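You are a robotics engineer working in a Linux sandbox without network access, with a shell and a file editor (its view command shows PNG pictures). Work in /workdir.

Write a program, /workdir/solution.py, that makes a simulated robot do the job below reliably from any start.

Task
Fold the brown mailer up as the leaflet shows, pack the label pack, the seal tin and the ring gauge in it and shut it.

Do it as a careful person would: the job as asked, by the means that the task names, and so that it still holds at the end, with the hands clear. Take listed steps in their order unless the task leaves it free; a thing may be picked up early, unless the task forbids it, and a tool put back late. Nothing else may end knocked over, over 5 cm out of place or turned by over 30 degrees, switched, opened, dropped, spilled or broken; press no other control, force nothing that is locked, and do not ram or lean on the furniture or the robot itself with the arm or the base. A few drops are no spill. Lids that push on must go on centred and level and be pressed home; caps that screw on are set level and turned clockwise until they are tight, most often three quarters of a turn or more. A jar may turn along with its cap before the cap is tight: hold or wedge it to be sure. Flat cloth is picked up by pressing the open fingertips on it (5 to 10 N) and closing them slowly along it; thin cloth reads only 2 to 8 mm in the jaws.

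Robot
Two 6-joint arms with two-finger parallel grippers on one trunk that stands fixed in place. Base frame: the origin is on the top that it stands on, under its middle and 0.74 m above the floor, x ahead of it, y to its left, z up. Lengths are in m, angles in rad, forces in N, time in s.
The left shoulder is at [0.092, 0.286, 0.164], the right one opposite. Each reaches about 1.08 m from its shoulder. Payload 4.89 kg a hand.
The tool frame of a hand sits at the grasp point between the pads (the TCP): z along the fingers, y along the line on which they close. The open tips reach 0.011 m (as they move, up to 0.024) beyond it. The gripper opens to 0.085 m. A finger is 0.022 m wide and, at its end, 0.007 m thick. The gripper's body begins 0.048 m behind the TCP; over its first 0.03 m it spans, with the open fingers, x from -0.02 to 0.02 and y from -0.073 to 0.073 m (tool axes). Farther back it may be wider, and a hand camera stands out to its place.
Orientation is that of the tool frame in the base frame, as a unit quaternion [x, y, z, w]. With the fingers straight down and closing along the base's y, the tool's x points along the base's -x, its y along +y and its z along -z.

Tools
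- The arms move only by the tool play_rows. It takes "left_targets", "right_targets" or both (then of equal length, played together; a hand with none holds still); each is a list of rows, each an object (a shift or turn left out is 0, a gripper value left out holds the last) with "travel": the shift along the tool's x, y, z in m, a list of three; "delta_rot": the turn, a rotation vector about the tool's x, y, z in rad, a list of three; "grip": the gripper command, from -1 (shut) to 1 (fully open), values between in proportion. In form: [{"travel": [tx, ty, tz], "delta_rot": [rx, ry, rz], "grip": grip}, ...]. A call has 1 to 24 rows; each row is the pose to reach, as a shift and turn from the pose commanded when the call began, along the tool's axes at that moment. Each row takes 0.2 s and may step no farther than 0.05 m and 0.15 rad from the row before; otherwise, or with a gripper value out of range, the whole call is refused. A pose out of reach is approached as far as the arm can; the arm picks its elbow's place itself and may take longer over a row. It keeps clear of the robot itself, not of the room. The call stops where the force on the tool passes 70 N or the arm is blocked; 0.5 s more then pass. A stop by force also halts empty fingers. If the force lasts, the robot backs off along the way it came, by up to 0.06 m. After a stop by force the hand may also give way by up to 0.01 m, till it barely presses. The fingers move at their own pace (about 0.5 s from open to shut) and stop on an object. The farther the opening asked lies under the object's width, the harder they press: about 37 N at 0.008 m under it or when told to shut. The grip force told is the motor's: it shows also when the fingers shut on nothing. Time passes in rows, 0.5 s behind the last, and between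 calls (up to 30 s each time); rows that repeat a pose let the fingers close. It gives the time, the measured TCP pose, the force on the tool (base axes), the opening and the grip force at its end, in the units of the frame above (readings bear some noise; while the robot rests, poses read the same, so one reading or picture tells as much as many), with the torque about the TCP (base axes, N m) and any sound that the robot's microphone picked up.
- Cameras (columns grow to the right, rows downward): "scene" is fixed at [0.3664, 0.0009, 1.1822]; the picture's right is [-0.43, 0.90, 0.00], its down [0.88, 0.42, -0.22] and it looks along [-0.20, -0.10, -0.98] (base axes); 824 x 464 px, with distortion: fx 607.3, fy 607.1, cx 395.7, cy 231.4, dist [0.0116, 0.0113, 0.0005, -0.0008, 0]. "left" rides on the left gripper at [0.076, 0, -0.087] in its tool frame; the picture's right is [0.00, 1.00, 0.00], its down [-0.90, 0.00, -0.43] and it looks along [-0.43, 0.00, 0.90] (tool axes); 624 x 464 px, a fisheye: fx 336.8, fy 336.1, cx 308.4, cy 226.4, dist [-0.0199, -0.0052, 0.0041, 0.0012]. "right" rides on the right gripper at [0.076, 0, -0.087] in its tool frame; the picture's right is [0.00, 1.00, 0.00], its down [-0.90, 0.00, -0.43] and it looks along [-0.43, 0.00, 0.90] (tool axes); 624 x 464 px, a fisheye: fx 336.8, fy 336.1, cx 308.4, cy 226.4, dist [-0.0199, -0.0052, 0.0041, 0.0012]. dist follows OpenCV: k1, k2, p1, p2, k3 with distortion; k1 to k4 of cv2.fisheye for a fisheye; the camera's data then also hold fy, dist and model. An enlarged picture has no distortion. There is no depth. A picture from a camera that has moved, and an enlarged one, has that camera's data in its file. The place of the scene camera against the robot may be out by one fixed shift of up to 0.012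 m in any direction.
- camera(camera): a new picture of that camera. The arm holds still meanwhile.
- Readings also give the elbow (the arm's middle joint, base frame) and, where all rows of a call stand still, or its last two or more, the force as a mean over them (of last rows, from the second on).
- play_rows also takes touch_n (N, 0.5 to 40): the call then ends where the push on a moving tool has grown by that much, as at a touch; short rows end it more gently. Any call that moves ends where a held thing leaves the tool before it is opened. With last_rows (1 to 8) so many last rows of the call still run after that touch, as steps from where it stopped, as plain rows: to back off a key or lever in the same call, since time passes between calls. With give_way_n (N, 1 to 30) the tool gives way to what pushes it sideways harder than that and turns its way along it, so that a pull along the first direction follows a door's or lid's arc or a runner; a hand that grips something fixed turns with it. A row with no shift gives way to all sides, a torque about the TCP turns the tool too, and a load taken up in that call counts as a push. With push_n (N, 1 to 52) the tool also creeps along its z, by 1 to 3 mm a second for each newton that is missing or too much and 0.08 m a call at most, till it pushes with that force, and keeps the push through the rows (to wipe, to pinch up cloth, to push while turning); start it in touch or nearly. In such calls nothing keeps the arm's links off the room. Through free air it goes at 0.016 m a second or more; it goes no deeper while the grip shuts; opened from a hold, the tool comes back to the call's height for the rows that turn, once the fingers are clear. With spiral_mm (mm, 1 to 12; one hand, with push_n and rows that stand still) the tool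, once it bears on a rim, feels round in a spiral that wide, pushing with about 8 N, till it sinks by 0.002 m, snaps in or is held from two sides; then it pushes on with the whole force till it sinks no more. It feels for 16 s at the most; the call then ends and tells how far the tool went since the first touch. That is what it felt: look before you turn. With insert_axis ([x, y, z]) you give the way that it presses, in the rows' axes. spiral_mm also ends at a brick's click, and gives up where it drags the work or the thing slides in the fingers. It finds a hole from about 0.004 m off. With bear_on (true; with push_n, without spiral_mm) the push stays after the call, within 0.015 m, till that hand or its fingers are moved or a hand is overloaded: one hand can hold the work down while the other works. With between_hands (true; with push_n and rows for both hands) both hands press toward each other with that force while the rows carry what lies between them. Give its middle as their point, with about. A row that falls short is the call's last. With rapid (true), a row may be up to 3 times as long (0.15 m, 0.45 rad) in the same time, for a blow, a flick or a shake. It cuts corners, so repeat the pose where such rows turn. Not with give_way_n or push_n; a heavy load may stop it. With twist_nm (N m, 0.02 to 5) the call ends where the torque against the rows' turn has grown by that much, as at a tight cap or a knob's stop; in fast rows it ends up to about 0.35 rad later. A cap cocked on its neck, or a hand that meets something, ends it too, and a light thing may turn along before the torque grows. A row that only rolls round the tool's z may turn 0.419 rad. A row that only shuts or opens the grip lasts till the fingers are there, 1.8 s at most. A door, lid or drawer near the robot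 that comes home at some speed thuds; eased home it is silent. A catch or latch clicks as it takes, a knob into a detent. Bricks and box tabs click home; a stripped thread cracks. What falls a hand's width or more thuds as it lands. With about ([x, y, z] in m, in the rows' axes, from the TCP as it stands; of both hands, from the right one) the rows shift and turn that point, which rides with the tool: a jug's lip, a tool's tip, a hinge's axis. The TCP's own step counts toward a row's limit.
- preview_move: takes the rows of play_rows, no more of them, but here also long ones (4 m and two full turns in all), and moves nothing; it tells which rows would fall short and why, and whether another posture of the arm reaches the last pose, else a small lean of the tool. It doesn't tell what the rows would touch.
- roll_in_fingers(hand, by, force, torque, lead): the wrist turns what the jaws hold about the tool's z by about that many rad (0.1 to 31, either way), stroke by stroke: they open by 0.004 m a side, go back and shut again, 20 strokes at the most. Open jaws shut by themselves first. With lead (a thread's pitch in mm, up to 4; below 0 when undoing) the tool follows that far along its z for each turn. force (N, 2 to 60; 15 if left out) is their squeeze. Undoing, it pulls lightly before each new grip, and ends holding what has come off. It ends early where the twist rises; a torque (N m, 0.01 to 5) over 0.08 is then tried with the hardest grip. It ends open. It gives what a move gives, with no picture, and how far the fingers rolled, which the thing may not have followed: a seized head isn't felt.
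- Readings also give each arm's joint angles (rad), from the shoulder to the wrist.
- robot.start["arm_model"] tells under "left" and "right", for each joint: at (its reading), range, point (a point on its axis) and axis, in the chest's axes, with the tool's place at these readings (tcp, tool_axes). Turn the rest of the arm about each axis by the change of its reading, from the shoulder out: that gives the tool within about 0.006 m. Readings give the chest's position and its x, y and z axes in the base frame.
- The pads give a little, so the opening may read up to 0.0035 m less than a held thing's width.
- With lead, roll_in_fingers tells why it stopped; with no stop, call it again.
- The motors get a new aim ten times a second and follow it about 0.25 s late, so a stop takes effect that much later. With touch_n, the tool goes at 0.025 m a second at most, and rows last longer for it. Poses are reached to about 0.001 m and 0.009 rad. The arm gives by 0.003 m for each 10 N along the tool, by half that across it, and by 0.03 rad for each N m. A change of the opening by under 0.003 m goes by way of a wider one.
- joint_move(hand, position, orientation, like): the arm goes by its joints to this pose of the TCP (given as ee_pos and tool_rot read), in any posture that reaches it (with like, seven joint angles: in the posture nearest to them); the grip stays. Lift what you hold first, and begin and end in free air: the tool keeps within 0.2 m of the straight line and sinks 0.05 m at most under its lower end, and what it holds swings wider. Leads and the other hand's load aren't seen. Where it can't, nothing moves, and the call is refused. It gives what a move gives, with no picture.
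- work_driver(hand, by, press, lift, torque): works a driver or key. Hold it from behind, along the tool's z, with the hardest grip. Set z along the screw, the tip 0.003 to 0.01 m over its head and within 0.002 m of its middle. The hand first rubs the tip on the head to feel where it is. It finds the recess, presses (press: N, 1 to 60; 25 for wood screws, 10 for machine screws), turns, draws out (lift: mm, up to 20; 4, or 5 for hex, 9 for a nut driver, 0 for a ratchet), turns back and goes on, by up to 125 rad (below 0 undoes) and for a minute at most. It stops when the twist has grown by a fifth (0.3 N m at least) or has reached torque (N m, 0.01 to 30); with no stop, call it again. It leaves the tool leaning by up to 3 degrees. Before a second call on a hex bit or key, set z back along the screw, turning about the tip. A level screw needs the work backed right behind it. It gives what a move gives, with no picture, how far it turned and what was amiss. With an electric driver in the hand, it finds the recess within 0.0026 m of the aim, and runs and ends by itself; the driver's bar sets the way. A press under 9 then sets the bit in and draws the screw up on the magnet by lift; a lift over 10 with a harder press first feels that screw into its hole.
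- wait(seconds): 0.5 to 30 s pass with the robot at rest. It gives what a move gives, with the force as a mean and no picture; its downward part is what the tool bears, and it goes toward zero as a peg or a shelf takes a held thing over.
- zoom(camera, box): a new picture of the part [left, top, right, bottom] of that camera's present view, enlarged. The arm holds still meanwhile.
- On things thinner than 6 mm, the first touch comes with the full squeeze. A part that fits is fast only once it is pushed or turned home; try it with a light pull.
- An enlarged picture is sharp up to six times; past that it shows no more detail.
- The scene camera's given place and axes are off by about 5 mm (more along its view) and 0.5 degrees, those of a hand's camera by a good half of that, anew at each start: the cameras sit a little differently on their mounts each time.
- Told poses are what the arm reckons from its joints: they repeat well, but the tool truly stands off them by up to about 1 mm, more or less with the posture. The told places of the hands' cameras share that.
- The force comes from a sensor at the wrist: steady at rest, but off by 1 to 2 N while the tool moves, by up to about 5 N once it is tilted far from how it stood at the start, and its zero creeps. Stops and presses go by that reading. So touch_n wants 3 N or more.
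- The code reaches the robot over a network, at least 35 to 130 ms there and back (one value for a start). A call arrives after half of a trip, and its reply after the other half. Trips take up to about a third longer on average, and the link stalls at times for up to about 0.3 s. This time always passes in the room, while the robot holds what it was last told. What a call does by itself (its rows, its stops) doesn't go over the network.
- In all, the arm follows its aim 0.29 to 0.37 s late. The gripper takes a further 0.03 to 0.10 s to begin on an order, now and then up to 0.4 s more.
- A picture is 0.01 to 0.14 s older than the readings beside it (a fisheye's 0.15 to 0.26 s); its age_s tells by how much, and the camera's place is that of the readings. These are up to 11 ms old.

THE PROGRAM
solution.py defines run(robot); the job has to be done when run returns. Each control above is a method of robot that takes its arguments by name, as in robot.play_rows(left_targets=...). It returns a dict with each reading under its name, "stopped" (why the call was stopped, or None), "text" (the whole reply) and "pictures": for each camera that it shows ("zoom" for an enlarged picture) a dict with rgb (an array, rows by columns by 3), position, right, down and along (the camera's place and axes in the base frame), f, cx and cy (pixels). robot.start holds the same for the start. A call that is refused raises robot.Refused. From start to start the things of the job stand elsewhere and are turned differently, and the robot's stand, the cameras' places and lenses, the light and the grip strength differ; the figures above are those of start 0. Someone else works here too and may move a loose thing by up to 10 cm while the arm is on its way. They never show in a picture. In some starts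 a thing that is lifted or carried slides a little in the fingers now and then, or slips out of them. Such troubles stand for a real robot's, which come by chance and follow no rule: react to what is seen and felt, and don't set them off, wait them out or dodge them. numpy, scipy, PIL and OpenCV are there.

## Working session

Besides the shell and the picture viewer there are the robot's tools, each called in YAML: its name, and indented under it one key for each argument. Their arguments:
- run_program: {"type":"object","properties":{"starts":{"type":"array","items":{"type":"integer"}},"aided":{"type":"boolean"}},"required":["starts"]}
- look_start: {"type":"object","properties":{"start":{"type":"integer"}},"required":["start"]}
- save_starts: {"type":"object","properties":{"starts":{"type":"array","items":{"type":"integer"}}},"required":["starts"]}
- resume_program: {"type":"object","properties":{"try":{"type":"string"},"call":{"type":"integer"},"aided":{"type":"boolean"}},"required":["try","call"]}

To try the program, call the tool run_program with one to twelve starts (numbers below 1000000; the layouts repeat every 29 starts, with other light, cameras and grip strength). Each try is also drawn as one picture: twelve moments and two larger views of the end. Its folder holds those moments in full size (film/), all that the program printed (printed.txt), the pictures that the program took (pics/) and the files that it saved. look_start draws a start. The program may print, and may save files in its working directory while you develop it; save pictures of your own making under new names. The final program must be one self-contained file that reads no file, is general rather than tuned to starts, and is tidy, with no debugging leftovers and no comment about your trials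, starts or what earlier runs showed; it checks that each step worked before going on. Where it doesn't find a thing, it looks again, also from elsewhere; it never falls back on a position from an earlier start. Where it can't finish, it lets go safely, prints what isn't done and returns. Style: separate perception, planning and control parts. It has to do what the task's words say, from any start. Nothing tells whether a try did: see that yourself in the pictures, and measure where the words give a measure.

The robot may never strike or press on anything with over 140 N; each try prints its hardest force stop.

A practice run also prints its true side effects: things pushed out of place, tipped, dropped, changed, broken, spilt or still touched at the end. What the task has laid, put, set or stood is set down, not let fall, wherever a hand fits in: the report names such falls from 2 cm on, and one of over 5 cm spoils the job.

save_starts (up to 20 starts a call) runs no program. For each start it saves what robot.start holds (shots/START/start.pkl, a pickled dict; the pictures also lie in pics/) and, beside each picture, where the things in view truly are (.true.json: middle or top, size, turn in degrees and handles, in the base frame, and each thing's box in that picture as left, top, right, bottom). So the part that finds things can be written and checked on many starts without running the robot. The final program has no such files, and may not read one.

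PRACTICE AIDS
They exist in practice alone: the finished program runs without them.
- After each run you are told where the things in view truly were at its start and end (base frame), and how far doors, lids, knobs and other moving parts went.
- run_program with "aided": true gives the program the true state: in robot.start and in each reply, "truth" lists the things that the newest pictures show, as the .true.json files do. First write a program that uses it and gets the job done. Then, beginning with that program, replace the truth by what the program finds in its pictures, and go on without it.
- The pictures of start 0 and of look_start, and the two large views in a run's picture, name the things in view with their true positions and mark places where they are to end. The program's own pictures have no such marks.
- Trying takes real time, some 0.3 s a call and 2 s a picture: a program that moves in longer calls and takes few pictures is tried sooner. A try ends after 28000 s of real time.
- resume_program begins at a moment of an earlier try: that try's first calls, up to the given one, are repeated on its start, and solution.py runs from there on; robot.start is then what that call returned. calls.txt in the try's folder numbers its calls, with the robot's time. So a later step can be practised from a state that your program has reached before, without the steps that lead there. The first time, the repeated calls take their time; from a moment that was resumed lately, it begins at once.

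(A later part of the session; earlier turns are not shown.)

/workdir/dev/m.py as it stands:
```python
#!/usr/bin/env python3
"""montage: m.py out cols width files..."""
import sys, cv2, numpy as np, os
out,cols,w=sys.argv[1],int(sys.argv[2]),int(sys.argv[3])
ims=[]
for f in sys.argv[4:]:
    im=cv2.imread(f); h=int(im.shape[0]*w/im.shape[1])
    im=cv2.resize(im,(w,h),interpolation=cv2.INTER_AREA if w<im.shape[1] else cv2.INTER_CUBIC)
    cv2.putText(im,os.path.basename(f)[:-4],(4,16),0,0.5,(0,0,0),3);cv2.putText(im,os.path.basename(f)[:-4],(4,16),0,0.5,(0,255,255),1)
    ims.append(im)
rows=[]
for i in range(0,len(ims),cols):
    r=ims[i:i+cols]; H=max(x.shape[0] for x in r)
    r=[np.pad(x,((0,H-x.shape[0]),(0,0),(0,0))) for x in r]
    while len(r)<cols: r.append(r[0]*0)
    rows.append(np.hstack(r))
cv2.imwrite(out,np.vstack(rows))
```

run_program:
  starts: [1023,1024,1025,1026,1027,1028,1030,1035,1037,1039,1040,1058]

```text
start 1023: the program ran to its end; ended at 959 s after 414 calls; force stops 0; side effects: none; picture: runs/057_start1023/film.png
truly, at the start (base frame, m): brown mailer middle [0.172, 0.02, 0.002], turned 122.0 degrees; label pack middle [0.164, -0.237, 0.008], turned 44.0 degrees; brown mailer inside top [0.168, 0.018, 0.003], turned 122.0 degrees; seal tin middle [0.233, 0.259, 0.008], turned -43.0 degrees; ring gauge middle [0.275, 0.44, 0.008], turned -120.0 degrees; brown mailer left front ear middle [0.307, -0.031, 0.002], turned to -0.0 degrees (shut 90.0, open 0.0); brown mailer left inner wall middle [0.277, -0.15, 0.002], turned to 0.0 degrees (shut 90.0, open 0.0); brown mailer left wall top middle [0.258, -0.12, 0.002], turned to 0.0 degrees (shut 90.0, open 0.0); brown mailer left outer wall middle [0.238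, -0.088, 0.002], turned to -0.0 degrees (shut 90.0, open 0.0); brown mailer front wall middle [0.248, 0.067, 0.002], turned to 0.0 degrees (shut 90.0, open 0.0)
truly, at the end (base frame, m): brown mailer middle [0.353, 0.001, 0.002], turned 89.0 degrees; brown mailer right wall top middle [0.355, 0.091, 0.069], turned to 80.5 degrees (shut 90.0, open 0.0); brown mailer right outer wall middle [0.355, 0.094, 0.035], turned to 89.7 degrees (shut 90.0, open 0.0); brown mailer right inner wall middle [0.355, 0.087, 0.037], turned to 98.8 degrees (shut 90.0, open 0.0); brown mailer lid middle [0.353, 0.001, 0.066], turned to 91.2 degrees (shut 90.0, open 0.0); brown mailer left wall top middle [0.352, -0.089, 0.069], turned to 79.9 degrees (shut 90.0, open 0.0); brown mailer front wall middle [0.411, 0.0, 0.035], turned to 88.8 degrees (shut 90.0, open 0.0); brown mailer tuck flap middle [0.407, 0.0, 0.034], turned to 88.4 degrees (shut 90.0, open 0.0); brown mailer left front ear middle [0.384, -0.09, 0.034], turned to 89.5 degrees (shut 90.0, open 0.0); brown mailer left lid wing middle [0.351, -0.08, 0.041], turned to 92.1 degrees (shut 90.0, open 0.0); brown mailer left outer wall middle [0.352, -0.093, 0.035], turned to 89.7 degrees (shut 90.0, open 0.0); brown mailer left inner wall middle [0.352, -0.086, 0.037], turned to 99.4 degrees (shut 90.0, open 0.0); brown mailer back wall middle [0.298, 0.002, 0.035], turned to 91.1 degrees (shut 90.0, open 0.0)
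truly, parts that move: brown mailer left front ear turns from 90 (shut) to 0 (open) degrees: -0 at the start, -8.1 to 155.9 on the way, 89.5 at the end; brown mailer left inner wall turns from 90 (shut) to 0 (open) degrees: 0 at the start, 0 to 110.3 on the way, 99.4 at the end; brown mailer left wall top turns from 90 (shut) to 0 (open) degrees: 0 at the start, -0.8 to 89.7 on the way, 79.9 at the end; brown mailer left outer wall turns from 90 (shut) to 0 (open) degrees: -0 at the start, -0 to 90.4 on the way, 89.7 at the end; brown mailer front wall turns from 90 (shut) to 0 (open) degrees: 0 at the start, 0 to 140.4 on the way, 88.8 at the end; brown mailer right front ear turns from 90 (shut) to 0 (open) degrees: -0 at the start, -8.1 to 156.5 on the way, 89.8 at the end; brown mailer right outer wall turns from 90 (shut) to 0 (open) degrees: -0 at the start, -0 to 90.4 on the way, 89.7 at the end; brown mailer back wall turns from 90 (shut) to 0 (open) degrees: -0 at the start, -0 to 141.9 on the way, 91.1 at the end
The mailer is folded, packed and shut.

start 1024: the program ran to its end; ended at 1047 s after 420 calls; force stops 0; side effects: none; picture: runs/057_start1024/film.png
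truly, at the start (base frame, m): brown mailer middle [0.288, -0.131, 0.002], turned 99.0 degrees; label pack middle [0.243, -0.578, 0.008], turned -124.0 degrees; brown mailer inside top [0.284, -0.131, 0.003], turned 99.0 degrees; seal tin middle [0.103, 0.082, 0.008], turned 6.0 degrees; ring gauge middle [0.196, 0.18, 0.008], turned 178.0 degrees; brown mailer right front ear middle [0.358, -0.003, 0.002], turned to -0.0 degrees (shut 90.0, open 0.0); brown mailer front wall middle [0.376, -0.117, 0.002], turned to 0.0 degrees (shut 90.0, open 0.0); brown mailer right outer wall middle [0.268, -0.005, 0.002], turned to -0.0 degrees (shut 90.0, open 0.0); brown mailer right wall top middle [0.263, 0.031, 0.002], turned to 0.0 degrees (shut 90.0, open 0.0); brown mailer right inner wall middle [0.257, 0.067, 0.002], turned to 0.0 degrees (shut 90.0, open 0.0); brown mailer left front ear middle [0.393, -0.231, 0.002], turned to -0.0 degrees (shut 90.0, open 0.0); brown mailer left inner wall middle [0.319, -0.328, 0.002], turned to 0.0 degrees (shut 90.0, open 0.0); brown mailer right back ear middle [0.183, -0.03, 0.002], turned to 0.0 degrees (shut 90.0, open 0.0); brown mailer left outer wall middle [0.307, -0.256, 0.002], turned to -0.0 degrees (shut 90.0, open 0.0); brown mailer left wall top middle [0.313, -0.292, 0.002], turned to 0.0 degrees (shut 90.0, open 0.0); brown mailer back wall middle [0.199, -0.144, 0.002], turned to -0.0 degrees (shut 90.0, open 0.0)
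truly, at the end (base frame, m): brown mailer middle [0.349, 0.0, 0.002], turned 89.0 degrees; brown mailer right wall top middle [0.349, 0.09, 0.069], turned to 80.3 degrees (shut 90.0, open 0.0); brown mailer right outer wall middle [0.35, 0.093, 0.035], turned to 89.7 degrees (shut 90.0, open 0.0); brown mailer right inner wall middle [0.349, 0.086, 0.037], turned to 99.0 degrees (shut 90.0, open 0.0); brown mailer lid middle [0.348, 0.0, 0.066], turned to 91.2 degrees (shut 90.0, open 0.0); brown mailer left wall top middle [0.348, -0.09, 0.069], turned to 81.6 degrees (shut 90.0, open 0.0); brown mailer front wall middle [0.406, -0.001, 0.035], turned to 89.0 degrees (shut 90.0, open 0.0); brown mailer tuck flap middle [0.402, -0.001, 0.034], turned to 88.4 degrees (shut 90.0, open 0.0); brown mailer left lid wing middle [0.346, -0.082, 0.041], turned to 90.9 degrees (shut 90.0, open 0.0); brown mailer left outer wall middle [0.347, -0.094, 0.035], turned to 89.6 degrees (shut 90.0, open 0.0); brown mailer left inner wall middle [0.348, -0.087, 0.037], turned to 97.7 degrees (shut 90.0, open 0.0); brown mailer back wall middle [0.293, 0.0, 0.035], turned to 91.1 degrees (shut 90.0, open 0.0)
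truly, parts that move: brown mailer right front ear turns from 90 (shut) to 0 (open) degrees: -0 at the start, -12.2 to 155.7 on the way, 89.9 at the end; brown mailer front wall turns from 90 (shut) to 0 (open) degrees: 0 at the start, 0 to 142.3 on the way, 89 at the end; brown mailer right outer wall turns from 90 (shut) to 0 (open) degrees: -0 at the start, -0.1 to 90.4 on the way, 89.7 at the end; brown mailer right wall top turns from 90 (shut) to 0 (open) degrees: 0 at the start, -1 to 92.8 on the way, 80.3 at the end; brown mailer right inner wall turns from 90 (shut) to 0 (open) degrees: 0 at the start, 0 to 110.2 on the way, 99 at the end; brown mailer left front ear turns from 90 (shut) to 0 (open) degrees: -0 at the start, -12.2 to 157.5 on the way, 89.5 at the end; brown mailer left inner wall turns from 90 (shut) to 0 (open) degrees: 0 at the start, 0 to 110.3 on the way, 97.7 at the end; brown mailer right back ear turns from 90 (shut) to 0 (open) degrees: 0 at the start, -10.6 to 157.9 on the way, 90 at the end
The mailer is folded, packed and shut.

start 1025: the program ran to its end; ended at 1067 s after 458 calls; force stops 0; side effects: none; picture: runs/057_start1025/film.png
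truly, at the start (base frame, m): brown mailer middle [0.171, -0.048, 0.002], turned 113.0 degrees; label pack middle [0.216, -0.361, 0.008], turned 118.0 degrees; brown mailer inside top [0.168, -0.049, 0.003], turned 113.0 degrees; seal tin middle [0.217, 0.239, 0.008], turned -147.0 degrees; ring gauge middle [0.293, 0.354, 0.008], turned -163.0 degrees; brown mailer left front ear middle [0.298, -0.119, 0.002], turned to -0.0 degrees (shut 90.0, open 0.0); brown mailer left inner wall middle [0.25, -0.232, 0.002], turned to 0.0 degrees (shut 90.0, open 0.0); brown mailer left wall top middle [0.236, -0.198, 0.002], turned to 0.0 degrees (shut 90.0, open 0.0)
truly, at the end (base frame, m): brown mailer middle [0.331, 0.001, 0.002], turned 89.0 degrees; brown mailer right wall top middle [0.333, 0.091, 0.069], turned to 81.0 degrees (shut 90.0, open 0.0); brown mailer right outer wall middle [0.333, 0.094, 0.035], turned to 89.7 degrees (shut 90.0, open 0.0); brown mailer right inner wall middle [0.333, 0.087, 0.037], turned to 98.3 degrees (shut 90.0, open 0.0); brown mailer lid middle [0.331, 0.001, 0.066], turned to 91.2 degrees (shut 90.0, open 0.0); brown mailer front wall middle [0.388, 0.0, 0.035], turned to 89.2 degrees (shut 90.0, open 0.0); brown mailer tuck flap middle [0.385, 0.0, 0.034], turned to 88.4 degrees (shut 90.0, open 0.0); brown mailer left wall top middle [0.33, -0.089, 0.069], turned to 80.8 degrees (shut 90.0, open 0.0); brown mailer left lid wing middle [0.328, -0.08, 0.041], turned to 91.4 degrees (shut 90.0, open 0.0); brown mailer left outer wall middle [0.329, -0.092, 0.035], turned to 89.7 degrees (shut 90.0, open 0.0); brown mailer left inner wall middle [0.33, -0.085, 0.037], turned to 98.5 degrees (shut 90.0, open 0.0)
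truly, parts that move: brown mailer left front ear turns from 90 (shut) to 0 (open) degrees: -0 at the start, -11.1 to 155.3 on the way, 89.5 at the end; brown mailer left inner wall turns from 90 (shut) to 0 (open) degrees: 0 at the start, 0 to 110.2 on the way, 98.5 at the end; brown mailer left wall top turns from 90 (shut) to 0 (open) degrees: 0 at the start, -0.8 to 92.8 on the way, 80.8 at the end; brown mailer left outer wall turns from 90 (shut) to 0 (open) degrees: -0 at the start, -0 to 90.4 on the way, 89.7 at the end; brown mailer front wall turns from 90 (shut) to 0 (open) degrees: 0 at the start, 0 to 141.8 on the way, 89.2 at the end; brown mailer right front ear turns from 90 (shut) to 0 (open) degrees: -0 at the start, -11.1 to 156.7 on the way, 89.7 at the end; brown mailer right outer wall turns from 90 (shut) to 0 (open) degrees: -0 at the start, -0.1 to 90.4 on the way, 89.7 at the end; brown mailer back wall turns from 90 (shut) to 0 (open) degrees: -0 at the start, -0.1 to 141.8 on the way, 91.1 at the end
The mailer is folded, packed and shut.

start 1026: the program ran to its end; ended at 996 s after 410 calls; force stops 0; side effects: none; picture: runs/057_start1026/film.png
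truly, at the start (base frame, m): brown mailer middle [0.299, 0.096, 0.002], turned 100.0 degrees; label pack middle [0.091, -0.224, 0.008], turned -112.0 degrees; brown mailer inside top [0.295, 0.095, 0.003], turned 100.0 degrees; seal tin middle [0.331, 0.399, 0.008], turned -46.0 degrees; ring gauge middle [0.165, 0.331, 0.008], turned 40.0 degrees; brown mailer left front ear middle [0.407, -0.001, 0.002], turned to -0.0 degrees (shut 90.0, open 0.0); brown mailer front wall middle [0.387, 0.112, 0.002], turned to 0.0 degrees (shut 90.0, open 0.0); brown mailer left outer wall middle [0.322, -0.029, 0.002], turned to -0.0 degrees (shut 90.0, open 0.0); brown mailer left wall top middle [0.329, -0.065, 0.002], turned to 0.0 degrees (shut 90.0, open 0.0); brown mailer left inner wall middle [0.335, -0.101, 0.002], turned to 0.0 degrees (shut 90.0, open 0.0); brown mailer left back ear middle [0.233, -0.033, 0.002], turned to 0.0 degrees (shut 90.0, open 0.0); brown mailer back wall middle [0.211, 0.08, 0.002], turned to -0.0 degrees (shut 90.0, open 0.0); brown mailer right front ear middle [0.366, 0.225, 0.002], turned to -0.0 degrees (shut 90.0, open 0.0); brown mailer right outer wall middle [0.276, 0.221, 0.002], turned to -0.0 degrees (shut 90.0, open 0.0); brown mailer right wall top middle [0.27, 0.257, 0.002], turned to 0.0 degrees (shut 90.0, open 0.0); brown mailer right back ear middle [0.191, 0.193, 0.002], turned to 0.0 degrees (shut 90.0, open 0.0)
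truly, at the end (base frame, m): brown mailer middle [0.355, 0.002, 0.002], turned 89.0 degrees; brown mailer right wall top middle [0.356, 0.092, 0.069], turned to 81.0 degrees (shut 90.0, open 0.0); brown mailer right outer wall middle [0.356, 0.096, 0.035], turned to 89.7 degrees (shut 90.0, open 0.0); brown mailer right inner wall middle [0.356, 0.088, 0.037], turned to 98.3 degrees (shut 90.0, open 0.0); brown mailer lid middle [0.354, 0.002, 0.066], turned to 91.2 degrees (shut 90.0, open 0.0); brown mailer left wall top middle [0.353, -0.088, 0.069], turned to 81.0 degrees (shut 90.0, open 0.0); brown mailer front wall middle [0.412, 0.001, 0.035], turned to 88.9 degrees (shut 90.0, open 0.0); brown mailer tuck flap middle [0.409, 0.001, 0.034], turned to 88.4 degrees (shut 90.0, open 0.0); brown mailer left lid wing middle [0.352, -0.079, 0.041], turned to 91.4 degrees (shut 90.0, open 0.0); brown mailer left outer wall middle [0.353, -0.091, 0.035], turned to 89.7 degrees (shut 90.0, open 0.0); brown mailer left inner wall middle [0.353, -0.084, 0.037], turned to 98.3 degrees (shut 90.0, open 0.0); brown mailer back wall middle [0.299, 0.003, 0.035], turned to 91.1 degrees (shut 90.0, open 0.0)
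truly, parts that move: brown mailer left front ear turns from 90 (shut) to 0 (open) degrees: -0 at the start, -11.1 to 155.5 on the way, 89.5 at the end; brown mailer front wall turns from 90 (shut) to 0 (open) degrees: 0 at the start, 0 to 141.8 on the way, 88.9 at the end; brown mailer left outer wall turns from 90 (shut) to 0 (open) degrees: -0 at the start, -0 to 90.4 on the way, 89.7 at the end; brown mailer left wall top turns from 90 (shut) to 0 (open) degrees: 0 at the start, -0.8 to 92.6 on the way, 81 at the end; brown mailer left inner wall turns from 90 (shut) to 0 (open) degrees: 0 at the start, 0 to 108.9 on the way, 98.3 at the end; brown mailer left back ear turns from 90 (shut) to 0 (open) degrees: 0 at the start, -13.2 to 150.5 on the way, 89.5 at the end; brown mailer back wall turns from 90 (shut) to 0 (open) degrees: -0 at the start, -0.1 to 142.4 on the way, 91.1 at the end; brown mailer right front ear turns from 90 (shut) to 0 (open) degrees: -0 at the start, -11.1 to 158.6 on the way, 89.8 at the end
The mailer is folded, packed and shut.

start 1027: the program ran to its end; ended at 1010 s after 411 calls; force stops 0; side effects: none; picture: runs/057_start1027/film.png
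truly, at the start (base frame, m): brown mailer middle [0.26, -0.038, 0.002], turned 68.0 degrees; label pack middle [0.249, -0.396, 0.008], turned -112.0 degrees; brown mailer inside top [0.257, -0.037, 0.003], turned 68.0 degrees; seal tin middle [0.252, 0.313, 0.008], turned -40.0 degrees; ring gauge middle [0.003, 0.239, 0.008], turned -37.0 degrees; brown mailer front wall middle [0.343, -0.072, 0.002], turned to 0.0 degrees (shut 90.0, open 0.0); brown mailer left front ear middle [0.299, -0.178, 0.002], turned to -0.0 degrees (shut 90.0, open 0.0); brown mailer right front ear middle [0.386, 0.035, 0.002], turned to -0.0 degrees (shut 90.0, open 0.0); brown mailer left outer wall middle [0.212, -0.156, 0.002], turned to -0.0 degrees (shut 90.0, open 0.0); brown mailer right outer wall middle [0.308, 0.079, 0.002], turned to -0.0 degrees (shut 90.0, open 0.0); brown mailer left wall top middle [0.198, -0.19, 0.002], turned to 0.0 degrees (shut 90.0, open 0.0); brown mailer right wall top middle [0.322, 0.113, 0.002], turned to 0.0 degrees (shut 90.0, open 0.0); brown mailer left inner wall middle [0.185, -0.223, 0.002], turned to 0.0 degrees (shut 90.0, open 0.0); brown mailer right inner wall middle [0.336, 0.147, 0.002], turned to 0.0 degrees (shut 90.0, open 0.0)
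truly, at the end (base frame, m): brown mailer middle [0.351, 0.0, 0.002], turned 89.0 degrees; brown mailer right wall top middle [0.352, 0.09, 0.069], turned to 82.1 degrees (shut 90.0, open 0.0); brown mailer right outer wall middle [0.352, 0.094, 0.035], turned to 89.6 degrees (shut 90.0, open 0.0); brown mailer right inner wall middle [0.352, 0.086, 0.037], turned to 97.2 degrees (shut 90.0, open 0.0); brown mailer lid middle [0.35, 0.0, 0.066], turned to 91.2 degrees (shut 90.0, open 0.0); brown mailer front wall middle [0.408, -0.001, 0.035], turned to 88.2 degrees (shut 90.0, open 0.0); brown mailer left wall top middle [0.349, -0.09, 0.069], turned to 80.0 degrees (shut 90.0, open 0.0); brown mailer tuck flap middle [0.404, -0.001, 0.034], turned to 88.4 degrees (shut 90.0, open 0.0); brown mailer left front ear middle [0.381, -0.091, 0.034], turned to 89.5 degrees (shut 90.0, open 0.0); brown mailer left lid wing middle [0.348, -0.081, 0.041], turned to 92.0 degrees (shut 90.0, open 0.0); brown mailer left outer wall middle [0.349, -0.093, 0.035], turned to 89.7 degrees (shut 90.0, open 0.0); brown mailer left inner wall middle [0.349, -0.086, 0.037], turned to 99.3 degrees (shut 90.0, open 0.0); brown mailer back wall middle [0.295, 0.001, 0.035], turned to 91.1 degrees (shut 90.0, open 0.0)
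truly, parts that move: brown mailer front wall turns from 90 (shut) to 0 (open) degrees: 0 at the start, 0 to 143 on the way, 88.2 at the end; brown mailer left front ear turns from 90 (shut) to 0 (open) degrees: -0 at the start, -13.6 to 157.2 on the way, 89.5 at the end; brown mailer right front ear turns from 90 (shut) to 0 (open) degrees: -0 at the start, -13.6 to 155.2 on the way, 89.6 at the end; brown mailer left outer wall turns from 90 (shut) to 0 (open) degrees: -0 at the start, -0 to 90.4 on the way, 89.7 at the end; brown mailer right outer wall turns from 90 (shut) to 0 (open) degrees: -0 at the start, -0.5 to 90.4 on the way, 89.6 at the end; brown mailer left wall top turns from 90 (shut) to 0 (open) degrees: 0 at the start, -1 to 91.7 on the way, 80 at the end; brown mailer right wall top turns from 90 (shut) to 0 (open) degrees: 0 at the start, -1 to 92.7 on the way, 82.1 at the end; brown mailer left inner wall turns from 90 (shut) to 0 (open) degrees: 0 at the start, 0 to 110.2 on the way, 99.3 at the end
The mailer is folded, packed and shut.

start 1028: the program ran to its end; ended at 973 s after 397 calls; force stops 0; side effects: none; picture: runs/057_start1028/film.png
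truly, at the start (base frame, m): brown mailer middle [0.287, -0.054, 0.002], turned 78.0 degrees; label pack middle [0.274, -0.445, 0.008], turned -46.0 degrees; brown mailer inside top [0.283, -0.053, 0.003], turned 78.0 degrees; seal tin middle [0.055, 0.271, 0.008], turned 41.0 degrees; ring gauge middle [0.196, 0.251, 0.008], turned 46.0 degrees; brown mailer left front ear middle [0.35, -0.185, 0.002], turned to -0.0 degrees (shut 90.0, open 0.0); brown mailer right front ear middle [0.397, 0.041, 0.002], turned to -0.0 degrees (shut 90.0, open 0.0); brown mailer front wall middle [0.375, -0.072, 0.002], turned to 0.0 degrees (shut 90.0, open 0.0); brown mailer right inner wall middle [0.328, 0.142, 0.002], turned to 0.0 degrees (shut 90.0, open 0.0); brown mailer right wall top middle [0.321, 0.107, 0.002], turned to 0.0 degrees (shut 90.0, open 0.0); brown mailer right outer wall middle [0.313, 0.071, 0.002], turned to -0.0 degrees (shut 90.0, open 0.0); brown mailer left outer wall middle [0.261, -0.178, 0.002], turned to -0.0 degrees (shut 90.0, open 0.0); brown mailer left wall top middle [0.253, -0.214, 0.002], turned to 0.0 degrees (shut 90.0, open 0.0); brown mailer left inner wall middle [0.246, -0.25, 0.002], turned to 0.0 degrees (shut 90.0, open 0.0); brown mailer right back ear middle [0.224, 0.077, 0.002], turned to 0.0 degrees (shut 90.0, open 0.0); brown mailer left back ear middle [0.177, -0.148, 0.002], turned to 0.0 degrees (shut 90.0, open 0.0)
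truly, at the end (base frame, m): brown mailer right wall top middle [0.353, 0.09, 0.069], turned to 80.5 degrees (shut 90.0, open 0.0); brown mailer right outer wall middle [0.353, 0.093, 0.035], turned to 89.7 degrees (shut 90.0, open 0.0); brown mailer right inner wall middle [0.353, 0.086, 0.037], turned to 98.8 degrees (shut 90.0, open 0.0); brown mailer lid middle [0.351, 0.0, 0.066], turned to 91.2 degrees (shut 90.0, open 0.0); brown mailer left wall top middle [0.349, -0.09, 0.069], turned to 80.8 degrees (shut 90.0, open 0.0); brown mailer front wall middle [0.408, -0.002, 0.035], turned to 88.8 degrees (shut 90.0, open 0.0); brown mailer tuck flap middle [0.405, -0.001, 0.034], turned to 88.4 degrees (shut 90.0, open 0.0); brown mailer left lid wing middle [0.348, -0.082, 0.041], turned to 91.4 degrees (shut 90.0, open 0.0); brown mailer left outer wall middle [0.349, -0.094, 0.035], turned to 89.7 degrees (shut 90.0, open 0.0); brown mailer left inner wall middle [0.349, -0.087, 0.037], turned to 98.5 degrees (shut 90.0, open 0.0); brown mailer back wall middle [0.295, 0.001, 0.035], turned to 91.1 degrees (shut 90.0, open 0.0)
truly, parts that move: brown mailer left front ear turns from 90 (shut) to 0 (open) degrees: -0 at the start, -13.8 to 155.5 on the way, 89.5 at the end; brown mailer right front ear turns from 90 (shut) to 0 (open) degrees: -0 at the start, -13.8 to 156.7 on the way, 89.7 at the end; brown mailer front wall turns from 90 (shut) to 0 (open) degrees: 0 at the start, 0 to 143 on the way, 88.8 at the end; brown mailer right inner wall turns from 90 (shut) to 0 (open) degrees: 0 at the start, 0 to 110.4 on the way, 98.8 at the end; brown mailer right wall top turns from 90 (shut) to 0 (open) degrees: 0 at the start, -1 to 91.8 on the way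, 80.5 at the end; brown mailer right outer wall turns from 90 (shut) to 0 (open) degrees: -0 at the start, -0.1 to 90.4 on the way, 89.7 at the end; brown mailer left outer wall turns from 90 (shut) to 0 (open) degrees: -0 at the start, -0 to 90.4 on the way, 89.7 at the end; brown mailer left wall top turns from 90 (shut) to 0 (open) degrees: 0 at the start, -0.8 to 92.6 on the way, 80.8 at the end
The mailer is folded, packed and shut.

start 1030: the program ran to its end; ended at 1007 s after 428 calls; force stops 0; side effects: none; picture: runs/057_start1030/film.png
truly, at the start (base frame, m): brown mailer middle [0.229, 0.024, 0.002], turned 101.0 degrees; label pack middle [0.126, -0.266, 0.008], turned -155.0 degrees; brown mailer inside top [0.225, 0.023, 0.003], turned 101.0 degrees; seal tin middle [0.172, 0.361, 0.008], turned -163.0 degrees; ring gauge middle [0.019, 0.226, 0.008], turned -32.0 degrees; brown mailer left front ear middle [0.339, -0.071, 0.002], turned to -0.0 degrees (shut 90.0, open 0.0); brown mailer front wall middle [0.317, 0.042, 0.002], turned to 0.0 degrees (shut 90.0, open 0.0); brown mailer left wall top middle [0.261, -0.137, 0.002], turned to 0.0 degrees (shut 90.0, open 0.0); brown mailer left outer wall middle [0.254, -0.101, 0.002], turned to -0.0 degrees (shut 90.0, open 0.0); brown mailer left inner wall middle [0.269, -0.172, 0.002], turned to 0.0 degrees (shut 90.0, open 0.0)
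truly, at the end (base frame, m): brown mailer right wall top middle [0.332, 0.089, 0.069], turned to 80.3 degrees (shut 90.0, open 0.0); brown mailer right outer wall middle [0.332, 0.092, 0.035], turned to 89.7 degrees (shut 90.0, open 0.0); brown mailer right inner wall middle [0.332, 0.085, 0.037], turned to 99.0 degrees (shut 90.0, open 0.0); brown mailer lid middle [0.328, -0.001, 0.066], turned to 91.3 degrees (shut 90.0, open 0.0); brown mailer front wall middle [0.385, -0.003, 0.035], turned to 89.2 degrees (shut 90.0, open 0.0); brown mailer left wall top middle [0.325, -0.091, 0.069], turned to 80.6 degrees (shut 90.0, open 0.0); brown mailer left lid wing middle [0.324, -0.082, 0.041], turned to 92.9 degrees (shut 90.0, open 0.0); brown mailer left outer wall middle [0.325, -0.094, 0.035], turned to 89.7 degrees (shut 90.0, open 0.0); brown mailer back wall middle [0.273, 0.001, 0.035], turned to 91.1 degrees (shut 90.0, open 0.0); brown mailer left inner wall middle [0.325, -0.087, 0.037], turned to 98.7 degrees (shut 90.0, open 0.0)
truly, parts that move: brown mailer left front ear turns from 90 (shut) to 0 (open) degrees: -0 at the start, -16.1 to 157.1 on the way, 89.5 at the end; brown mailer front wall turns from 90 (shut) to 0 (open) degrees: 0 at the start, 0 to 143.8 on the way, 89.2 at the end; brown mailer left wall top turns from 90 (shut) to 0 (open) degrees: 0 at the start, -0.8 to 92.6 on the way, 80.6 at the end; brown mailer left outer wall turns from 90 (shut) to 0 (open) degrees: -0 at the start, -0 to 90.4 on the way, 89.7 at the end; brown mailer left inner wall turns from 90 (shut) to 0 (open) degrees: 0 at the start, 0 to 110.4 on the way, 98.7 at the end; brown mailer right inner wall turns from 90 (shut) to 0 (open) degrees: 0 at the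 start, 0 to 110.8 on the way, 99 at the end; brown mailer right front ear turns from 90 (shut) to 0 (open) degrees: -0 at the start, -16.1 to 156.7 on the way, 89.5 at the end; brown mailer right wall top turns from 90 (shut) to 0 (open) degrees: 0 at the start, -0.9 to 92.1 on the way, 80.3 at the end
The mailer is folded, packed and shut.

start 1035: the program ran to its end; ended at 1357 s after 558 calls; force stops 0; side effects: none; picture: runs/057_start1035/film.png
truly, at the start (base frame, m): brown mailer middle [0.07, -0.179, 0.002], turned 112.0 degrees; label pack middle [0.152, -0.615, 0.008], turned -109.0 degrees; brown mailer inside top [0.067, -0.181, 0.003], turned 112.0 degrees; seal tin middle [0.058, 0.228, 0.008], turned 30.0 degrees; ring gauge middle [0.063, 0.136, 0.008], turned 57.0 degrees; brown mailer left inner wall middle [0.144, -0.365, 0.002], turned to 0.0 degrees (shut 90.0, open 0.0); brown mailer left wall top middle [0.131, -0.332, 0.002], turned to 0.0 degrees (shut 90.0, open 0.0); brown mailer left front ear middle [0.195, -0.253, 0.002], turned to -0.0 degrees (shut 90.0, open 0.0); brown mailer left outer wall middle [0.117, -0.297, 0.002], turned to -0.0 degrees (shut 90.0, open 0.0)
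truly, at the end (base frame, m): brown mailer middle [0.225, -0.001, 0.002], turned 89.0 degrees; brown mailer right wall top middle [0.226, 0.089, 0.069], turned to 81.2 degrees (shut 90.0, open 0.0); brown mailer right front ear middle [0.258, 0.088, 0.034], turned to 89.6 degrees (shut 90.0, open 0.0); brown mailer right outer wall middle [0.227, 0.092, 0.035], turned to 89.7 degrees (shut 90.0, open 0.0); brown mailer right lid wing middle [0.225, 0.08, 0.041], turned to 92.7 degrees (shut 90.0, open 0.0); brown mailer right inner wall middle [0.226, 0.085, 0.037], turned to 98.1 degrees (shut 90.0, open 0.0); brown mailer lid middle [0.225, -0.001, 0.066], turned to 91.2 degrees (shut 90.0, open 0.0); brown mailer left wall top middle [0.223, -0.091, 0.069], turned to 81.4 degrees (shut 90.0, open 0.0); brown mailer front wall middle [0.282, -0.002, 0.035], turned to 88.8 degrees (shut 90.0, open 0.0); brown mailer tuck flap middle [0.279, -0.002, 0.034], turned to 88.4 degrees (shut 90.0, open 0.0); brown mailer left lid wing middle [0.222, -0.083, 0.041], turned to 91.2 degrees (shut 90.0, open 0.0); brown mailer left outer wall middle [0.223, -0.095, 0.035], turned to 89.6 degrees (shut 90.0, open 0.0); brown mailer left inner wall middle [0.223, -0.088, 0.037], turned to 97.9 degrees (shut 90.0, open 0.0); brown mailer back wall middle [0.169, 0.0, 0.035], turned to 91.1 degrees (shut 90.0, open 0.0)
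truly, parts that move: brown mailer left inner wall turns from 90 (shut) to 0 (open) degrees: 0 at the start, 0 to 110.9 on the way, 97.9 at the end; brown mailer left wall top turns from 90 (shut) to 0 (open) degrees: 0 at the start, -1 to 92.5 on the way, 81.4 at the end; brown mailer left front ear turns from 90 (shut) to 0 (open) degrees: -0 at the start, -12.1 to 156.6 on the way, 89.5 at the end; brown mailer left outer wall turns from 90 (shut) to 0 (open) degrees: -0 at the start, -1 to 90.4 on the way, 89.6 at the end; brown mailer front wall turns from 90 (shut) to 0 (open) degrees: -0 at the start, -0 to 142.2 on the way, 88.8 at the end; brown mailer right front ear turns from 90 (shut) to 0 (open) degrees: -0 at the start, -12.1 to 154.5 on the way, 89.6 at the end; brown mailer right outer wall turns from 90 (shut) to 0 (open) degrees: -0 at the start, -0 to 90.4 on the way, 89.7 at the end; brown mailer right wall top turns from 90 (shut) to 0 (open) degrees: 0 at the start, -1 to 92.8 on the way, 81.2 at the end
folding the back wall: the card has no room
folding the back wall: the card has no room
folding the right back ear: the left hand has no room at pose 5 of 20
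folding the right back ear: the left hand has no room at pose 5 of 20
folding the left back ear: the right hand has no room at pose 7 of 20
folding the left back ear: the right hand has no room at pose 7 of 20
a thing slipped out of the left hand
The mailer is folded, packed and shut.

start 1037: the program ran to its end; ended at 1015 s after 415 calls; force stops 0; side effects: none; picture: runs/057_start1037/film.png
truly, at the start (base frame, m): brown mailer middle [0.194, -0.115, 0.002], turned 106.0 degrees; label pack middle [0.197, -0.435, 0.008], turned -141.0 degrees; brown mailer inside top [0.19, -0.116, 0.003], turned 106.0 degrees; seal tin middle [0.206, 0.215, 0.008], turned 26.0 degrees; ring gauge middle [0.026, 0.229, 0.008], turned -94.0 degrees; brown mailer front wall middle [0.281, -0.09, 0.002], turned to 0.0 degrees (shut 90.0, open 0.0); brown mailer right front ear middle [0.248, 0.02, 0.002], turned to -0.0 degrees (shut 90.0, open 0.0); brown mailer left front ear middle [0.311, -0.201, 0.002], turned to -0.0 degrees (shut 90.0, open 0.0); brown mailer left inner wall middle [0.249, -0.307, 0.002], turned to 0.0 degrees (shut 90.0, open 0.0); brown mailer right outer wall middle [0.159, 0.007, 0.002], turned to -0.0 degrees (shut 90.0, open 0.0); brown mailer right wall top middle [0.149, 0.043, 0.002], turned to 0.0 degrees (shut 90.0, open 0.0); brown mailer left wall top middle [0.239, -0.272, 0.002], turned to 0.0 degrees (shut 90.0, open 0.0); brown mailer right inner wall middle [0.139, 0.078, 0.002], turned to 0.0 degrees (shut 90.0, open 0.0); brown mailer left outer wall middle [0.229, -0.237, 0.002], turned to -0.0 degrees (shut 90.0, open 0.0)
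truly, at the end (base frame, m): brown mailer middle [0.334, -0.019, 0.002], turned 89.0 degrees; brown mailer right wall top middle [0.336, 0.072, 0.069], turned to 80.5 degrees (shut 90.0, open 0.0); brown mailer right front ear middle [0.368, 0.071, 0.034], turned to 89.9 degrees (shut 90.0, open 0.0); brown mailer right outer wall middle [0.337, 0.075, 0.035], turned to 89.7 degrees (shut 90.0, open 0.0); brown mailer right lid wing middle [0.335, 0.062, 0.041], turned to 92.9 degrees (shut 90.0, open 0.0); brown mailer right inner wall middle [0.336, 0.068, 0.037], turned to 98.8 degrees (shut 90.0, open 0.0); brown mailer lid middle [0.334, -0.019, 0.066], turned to 91.2 degrees (shut 90.0, open 0.0); brown mailer left wall top middle [0.332, -0.109, 0.069], turned to 79.9 degrees (shut 90.0, open 0.0); brown mailer front wall middle [0.391, -0.02, 0.035], turned to 88.8 degrees (shut 90.0, open 0.0); brown mailer tuck flap middle [0.388, -0.02, 0.034], turned to 88.4 degrees (shut 90.0, open 0.0); brown mailer left lid wing middle [0.331, -0.1, 0.041], turned to 90.9 degrees (shut 90.0, open 0.0); brown mailer left outer wall middle [0.332, -0.112, 0.035], turned to 89.7 degrees (shut 90.0, open 0.0); brown mailer left inner wall middle [0.332, -0.105, 0.037], turned to 99.3 degrees (shut 90.0, open 0.0); brown mailer back wall middle [0.278, -0.017, 0.035], turned to 91.1 degrees (shut 90.0, open 0.0)
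truly, parts that move: brown mailer front wall turns from 90 (shut) to 0 (open) degrees: 0 at the start, 0 to 142.6 on the way, 88.8 at the end; brown mailer right front ear turns from 90 (shut) to 0 (open) degrees: -0 at the start, -12.8 to 159.7 on the way, 89.9 at the end; brown mailer left front ear turns from 90 (shut) to 0 (open) degrees: -0 at the start, -12.8 to 157.4 on the way, 89.5 at the end; brown mailer left inner wall turns from 90 (shut) to 0 (open) degrees: 0 at the start, 0 to 109.9 on the way, 99.3 at the end; brown mailer right outer wall turns from 90 (shut) to 0 (open) degrees: -0 at the start, -0 to 90.4 on the way, 89.7 at the end; brown mailer right wall top turns from 90 (shut) to 0 (open) degrees: 0 at the start, -0.9 to 93.8 on the way, 80.5 at the end; brown mailer left wall top turns from 90 (shut) to 0 (open) degrees: 0 at the start, -1 to 92.9 on the way, 79.9 at the end; brown mailer right inner wall turns from 90 (shut) to 0 (open) degrees: 0 at the start, 0 to 110.1 on the way, 98.8 at the end
The mailer is folded, packed and shut.

start 1039: the program ran to its end; ended at 1097 s after 466 calls; force stops 0; side effects: none; picture: runs/057_start1039/film.png
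truly, at the start (base frame, m): brown mailer middle [0.171, 0.26, 0.002], turned 85.0 degrees; label pack middle [0.111, -0.127, 0.008], turned -70.0 degrees; brown mailer inside top [0.167, 0.261, 0.003], turned 85.0 degrees; seal tin middle [0.157, 0.612, 0.008], turned -169.0 degrees; ring gauge middle [0.299, 0.478, 0.008], turned -73.0 degrees; brown mailer left front ear middle [0.251, 0.139, 0.002], turned to -0.0 degrees (shut 90.0, open 0.0); brown mailer front wall middle [0.261, 0.253, 0.002], turned to 0.0 degrees (shut 90.0, open 0.0); brown mailer left wall top middle [0.158, 0.097, 0.002], turned to 0.0 degrees (shut 90.0, open 0.0); brown mailer left inner wall middle [0.156, 0.061, 0.002], turned to 0.0 degrees (shut 90.0, open 0.0); brown mailer left outer wall middle [0.161, 0.134, 0.002], turned to -0.0 degrees (shut 90.0, open 0.0); brown mailer right front ear middle [0.269, 0.368, 0.002], turned to -0.0 degrees (shut 90.0, open 0.0)
truly, at the end (base frame, m): brown mailer middle [0.329, 0.001, 0.002], turned 88.0 degrees; brown mailer right wall top middle [0.332, 0.091, 0.069], turned to 80.2 degrees (shut 90.0, open 0.0); brown mailer right outer wall middle [0.332, 0.094, 0.035], turned to 89.7 degrees (shut 90.0, open 0.0); brown mailer right inner wall middle [0.332, 0.087, 0.037], turned to 99.1 degrees (shut 90.0, open 0.0); brown mailer lid middle [0.328, 0.001, 0.066], turned to 91.1 degrees (shut 90.0, open 0.0); brown mailer front wall middle [0.386, -0.001, 0.035], turned to 89.0 degrees (shut 90.0, open 0.0); brown mailer tuck flap middle [0.383, -0.001, 0.034], turned to 88.5 degrees (shut 90.0, open 0.0); brown mailer left wall top middle [0.326, -0.089, 0.069], turned to 80.2 degrees (shut 90.0, open 0.0); brown mailer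 left front ear middle [0.358, -0.09, 0.034], turned to 89.5 degrees (shut 90.0, open 0.0); brown mailer back wall middle [0.273, 0.003, 0.035], turned to 91.1 degrees (shut 90.0, open 0.0); brown mailer left lid wing middle [0.325, -0.08, 0.042], turned to 91.3 degrees (shut 90.0, open 0.0); brown mailer left outer wall middle [0.326, -0.093, 0.035], turned to 89.7 degrees (shut 90.0, open 0.0); brown mailer left inner wall middle [0.326, -0.085, 0.037], turned to 99.1 degrees (shut 90.0, open 0.0)
truly, parts that move: brown mailer left front ear turns from 90 (shut) to 0 (open) degrees: -0 at the start, -13.5 to 156.5 on the way, 89.5 at the end; brown mailer front wall turns from 90 (shut) to 0 (open) degrees: 0 at the start, 0 to 142.9 on the way, 89 at the end; brown mailer left wall top turns from 90 (shut) to 0 (open) degrees: 0 at the start, -0.8 to 92.4 on the way, 80.2 at the end; brown mailer left inner wall turns from 90 (shut) to 0 (open) degrees: 0 at the start, 0 to 110.4 on the way, 99.1 at the end; brown mailer left outer wall turns from 90 (shut) to 0 (open) degrees: -0 at the start, -0 to 90.4 on the way, 89.7 at the end; brown mailer right front ear turns from 90 (shut) to 0 (open) degrees: -0 at the start, -13.5 to 155.9 on the way, 89.6 at the end; brown mailer right outer wall turns from 90 (shut) to 0 (open) degrees: -0 at the start, -0.4 to 90.4 on the way, 89.7 at the end; brown mailer right wall top turns from 90 (shut) to 0 (open) degrees: 0 at the start, -1 to 92.3 on the way, 80.2 at the end
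The mailer is folded, packed and shut.

start 1040: the program ran to its end; ended at 989 s after 399 calls; force stops 0; side effects: none; picture: runs/057_start1040/film.png
truly, at the start (base frame, m): brown mailer middle [0.251, -0.017, 0.002], turned 69.0 degrees; label pack middle [0.251, -0.439, 0.008], turned 82.0 degrees; brown mailer inside top [0.248, -0.016, 0.003], turned 69.0 degrees; seal tin middle [0.168, 0.269, 0.008], turned -92.0 degrees; ring gauge middle [0.259, 0.265, 0.008], turned -96.0 degrees; brown mailer right inner wall middle [0.323, 0.17, 0.002], turned to 0.0 degrees (shut 90.0, open 0.0); brown mailer right wall top middle [0.31, 0.136, 0.002], turned to 0.0 degrees (shut 90.0, open 0.0); brown mailer right front ear middle [0.375, 0.058, 0.002], turned to -0.0 degrees (shut 90.0, open 0.0)
truly, at the end (base frame, m): brown mailer right wall top middle [0.381, 0.09, 0.069], turned to 80.3 degrees (shut 90.0, open 0.0); brown mailer right front ear middle [0.414, 0.09, 0.035], turned to 89.8 degrees (shut 90.0, open 0.0); brown mailer right outer wall middle [0.381, 0.094, 0.035], turned to 89.7 degrees (shut 90.0, open 0.0); brown mailer right inner wall middle [0.381, 0.086, 0.037], turned to 99.0 degrees (shut 90.0, open 0.0); brown mailer lid middle [0.38, 0.0, 0.066], turned to 91.2 degrees (shut 90.0, open 0.0); brown mailer left wall top middle [0.379, -0.09, 0.069], turned to 81.6 degrees (shut 90.0, open 0.0); brown mailer front wall middle [0.438, -0.001, 0.035], turned to 87.9 degrees (shut 90.0, open 0.0); brown mailer tuck flap middle [0.434, -0.001, 0.034], turned to 88.3 degrees (shut 90.0, open 0.0); brown mailer left lid wing middle [0.378, -0.081, 0.041], turned to 91.7 degrees (shut 90.0, open 0.0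); brown mailer left outer wall middle [0.379, -0.093, 0.035], turned to 89.6 degrees (shut 90.0, open 0.0); brown mailer left inner wall middle [0.379, -0.086, 0.037], turned to 97.7 degrees (shut 90.0, open 0.0); brown mailer back wall middle [0.325, 0.001, 0.035], turned to 91.1 degrees (shut 90.0, open 0.0)
truly, parts that move: brown mailer right inner wall turns from 90 (shut) to 0 (open) degrees: 0 at the start, 0 to 106.9 on the way, 99 at the end; brown mailer right wall top turns from 90 (shut) to 0 (open) degrees: 0 at the start, -1.1 to 92.7 on the way, 80.3 at the end; brown mailer right front ear turns from 90 (shut) to 0 (open) degrees: -0 at the start, -11.6 to 155.6 on the way, 89.8 at the end; brown mailer left front ear turns from 90 (shut) to 0 (open) degrees: -0 at the start, -11.6 to 153.5 on the way, 89.5 at the end; brown mailer left inner wall turns from 90 (shut) to 0 (open) degrees: 0 at the start, 0 to 109.9 on the way, 97.7 at the end; brown mailer left wall top turns from 90 (shut) to 0 (open) degrees: 0 at the start, -0.8 to 92.6 on the way, 81.6 at the end; brown mailer right outer wall turns from 90 (shut) to 0 (open) degrees: -0 at the start, -0 to 90.4 on the way, 89.7 at the end; brown mailer front wall turns from 90 (shut) to 0 (open) degrees: 0 at the start, 0 to 142 on the way, 87.9 at the end
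The mailer is folded, packed and shut.

start 1058: the program ran to its end; ended at 1446 s after 666 calls; force stops 0; side effects: none; picture: runs/057_start1058/film.png
truly, at the start (base frame, m): brown mailer middle [0.146, 0.078, 0.002], turned -95.0 degrees; label pack middle [0.26, 0.385, 0.008], turned -99.0 degrees; brown mailer inside top [0.15, 0.077, 0.003], turned -95.0 degrees; seal tin middle [0.25, -0.303, 0.008], turned 126.0 degrees; ring gauge middle [0.281, -0.157, 0.008], turned -21.0 degrees; leaflet middle [0.544, -0.027, 0.133], turned -92.0 degrees; bundle of envelopes middle [0.58, 0.53, 0.007], turned -82.0 degrees; stapler arm middle [0.579, -0.431, 0.041], turned to -0.0 degrees (shut 0.0, open 9.0); brown mailer left lid wing middle [0.334, 0.167, 0.002], turned to 0.0 degrees (shut 90.0, open 0.0); stapler middle [0.58, -0.43, 0.016], turned -110.0 degrees; brown mailer tuck flap middle [0.408, 0.053, 0.002], turned to -0.0 degrees (shut 90.0, open 0.0); brown mailer left back ear middle [0.245, 0.184, 0.002], turned to 0.0 degrees (shut 90.0, open 0.0); brown mailer lid middle [0.323, 0.061, 0.002], turned to -0.0 degrees (shut 90.0, open 0.0); brown mailer left inner wall middle [0.165, 0.277, 0.002], turned to 0.0 degrees (shut 90.0, open 0.0); brown mailer left wall top middle [0.161, 0.241, 0.002], turned to 0.0 degrees (shut 90.0, open 0.0)
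truly, at the end (base frame, m): brown mailer right wall top middle [0.249, 0.088, 0.069], turned to 80.2 degrees (shut 90.0, open 0.0); brown mailer right outer wall middle [0.249, 0.092, 0.035], turned to 89.7 degrees (shut 90.0, open 0.0); brown mailer right inner wall middle [0.249, 0.085, 0.037], turned to 99.1 degrees (shut 90.0, open 0.0); brown mailer lid middle [0.248, -0.002, 0.066], turned to 91.2 degrees (shut 90.0, open 0.0); brown mailer left wall top middle [0.248, -0.092, 0.069], turned to 79.9 degrees (shut 90.0, open 0.0); brown mailer front wall middle [0.306, -0.002, 0.035], turned to 88.9 degrees (shut 90.0, open 0.0); brown mailer tuck flap middle [0.302, -0.002, 0.034], turned to 88.4 degrees (shut 90.0, open 0.0); brown mailer left lid wing middle [0.247, -0.083, 0.041], turned to 90.9 degrees (shut 90.0, open 0.0); brown mailer left outer wall middle [0.248, -0.095, 0.035], turned to 89.7 degrees (shut 90.0, open 0.0); brown mailer left inner wall middle [0.248, -0.088, 0.037], turned to 99.4 degrees (shut 90.0, open 0.0); brown mailer back wall middle [0.193, -0.001, 0.035], turned to 91.1 degrees (shut 90.0, open 0.0); leaflet middle [0.561, -0.028, 0.133], turned -88.0 degrees; stapler arm middle [0.579, -0.431, 0.041], turned to -0.0 degrees (shut 0.0, open 9.0); stapler middle [0.58, -0.43, 0.016], turned -110.0 degrees
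truly, parts that move: stapler arm turns from 0 (shut) to 9 (open) degrees: -0 at the start, -0 to -0 on the way, -0 at the end; brown mailer left lid wing turns from 90 (shut) to 0 (open) degrees: 0 at the start, 0 to 153.3 on the way, 90.9 at the end; brown mailer tuck flap turns from 90 (shut) to 0 (open) degrees: -0 at the start, -0.5 to 124 on the way, 88.4 at the end; brown mailer left back ear turns from 90 (shut) to 0 (open) degrees: 0 at the start, -7.4 to 157.3 on the way, 89.5 at the end; brown mailer lid turns from 90 (shut) to 0 (open) degrees: -0 at the start, -4.4 to 91.3 on the way, 91.2 at the end; brown mailer left inner wall turns from 90 (shut) to 0 (open) degrees: 0 at the start, 0 to 111.2 on the way, 99.4 at the end; brown mailer left wall top turns from 90 (shut) to 0 (open) degrees: 0 at the start, -1.1 to 94.3 on the way, 79.9 at the end; brown mailer left outer wall turns from 90 (shut) to 0 (open) degrees: -0 at the start, -0 to 90.4 on the way, 89.7 at the end
folding the front wall: the card has no room
folding the front wall: the card has no room
folding the front wall: the card has no room
sliding the mailer: the right hand has no room at the floor
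folding the back wall: the card has no room
folding the back wall: the card has no room
sliding the mailer: the left hand has no room at the front wall
sliding the mailer: the left hand has no room at the front wall
sliding the mailer: the right hand has no room at the front wall
sliding the mailer: the left hand has no room at the front wall
sliding the mailer: the right hand has no room at the front wall
sliding the mailer: the left hand has no room at the front wall
a thing slipped out of the right hand
The mailer is folded, packed and shut.
```

```bash
cd /workdir; cmp solution.py bak/solution_057.py && echo same
S="1023 1024 1025 1026 1027 1028 1030 1035 1037 1039 1040 1058"
python3 dev/m.py /tmp/end057.png 4 420 $(for s in $S; do ls runs/057_start$s/film/11_*; done)
python3 dev/m.py /tmp/in057.png 4 420 $(for s in $S; do ls runs/057_start$s/pics/*.png | tail -9 | head -1; done)
grep -c slipped runs/057_start*/printed.txt | grep -v ':0'; grep -n -i -E "open\(|pickle|truth|start [0-9]|run [0-9]|layout|debug|self\.log|environ" solution.py; grep -n "print(" solution.py
```

```text
same
runs/057_start1035/printed.txt:1
runs/057_start1058/printed.txt:1
2183:            print(trouble)
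2216:                print(f'{what}: {trouble}')
2385:            print(f'Giving up: {trouble}. Not done: ' + '; '.join(what for what, _ in steps))
2391:    print('The mailer is folded, packed and shut.')
```

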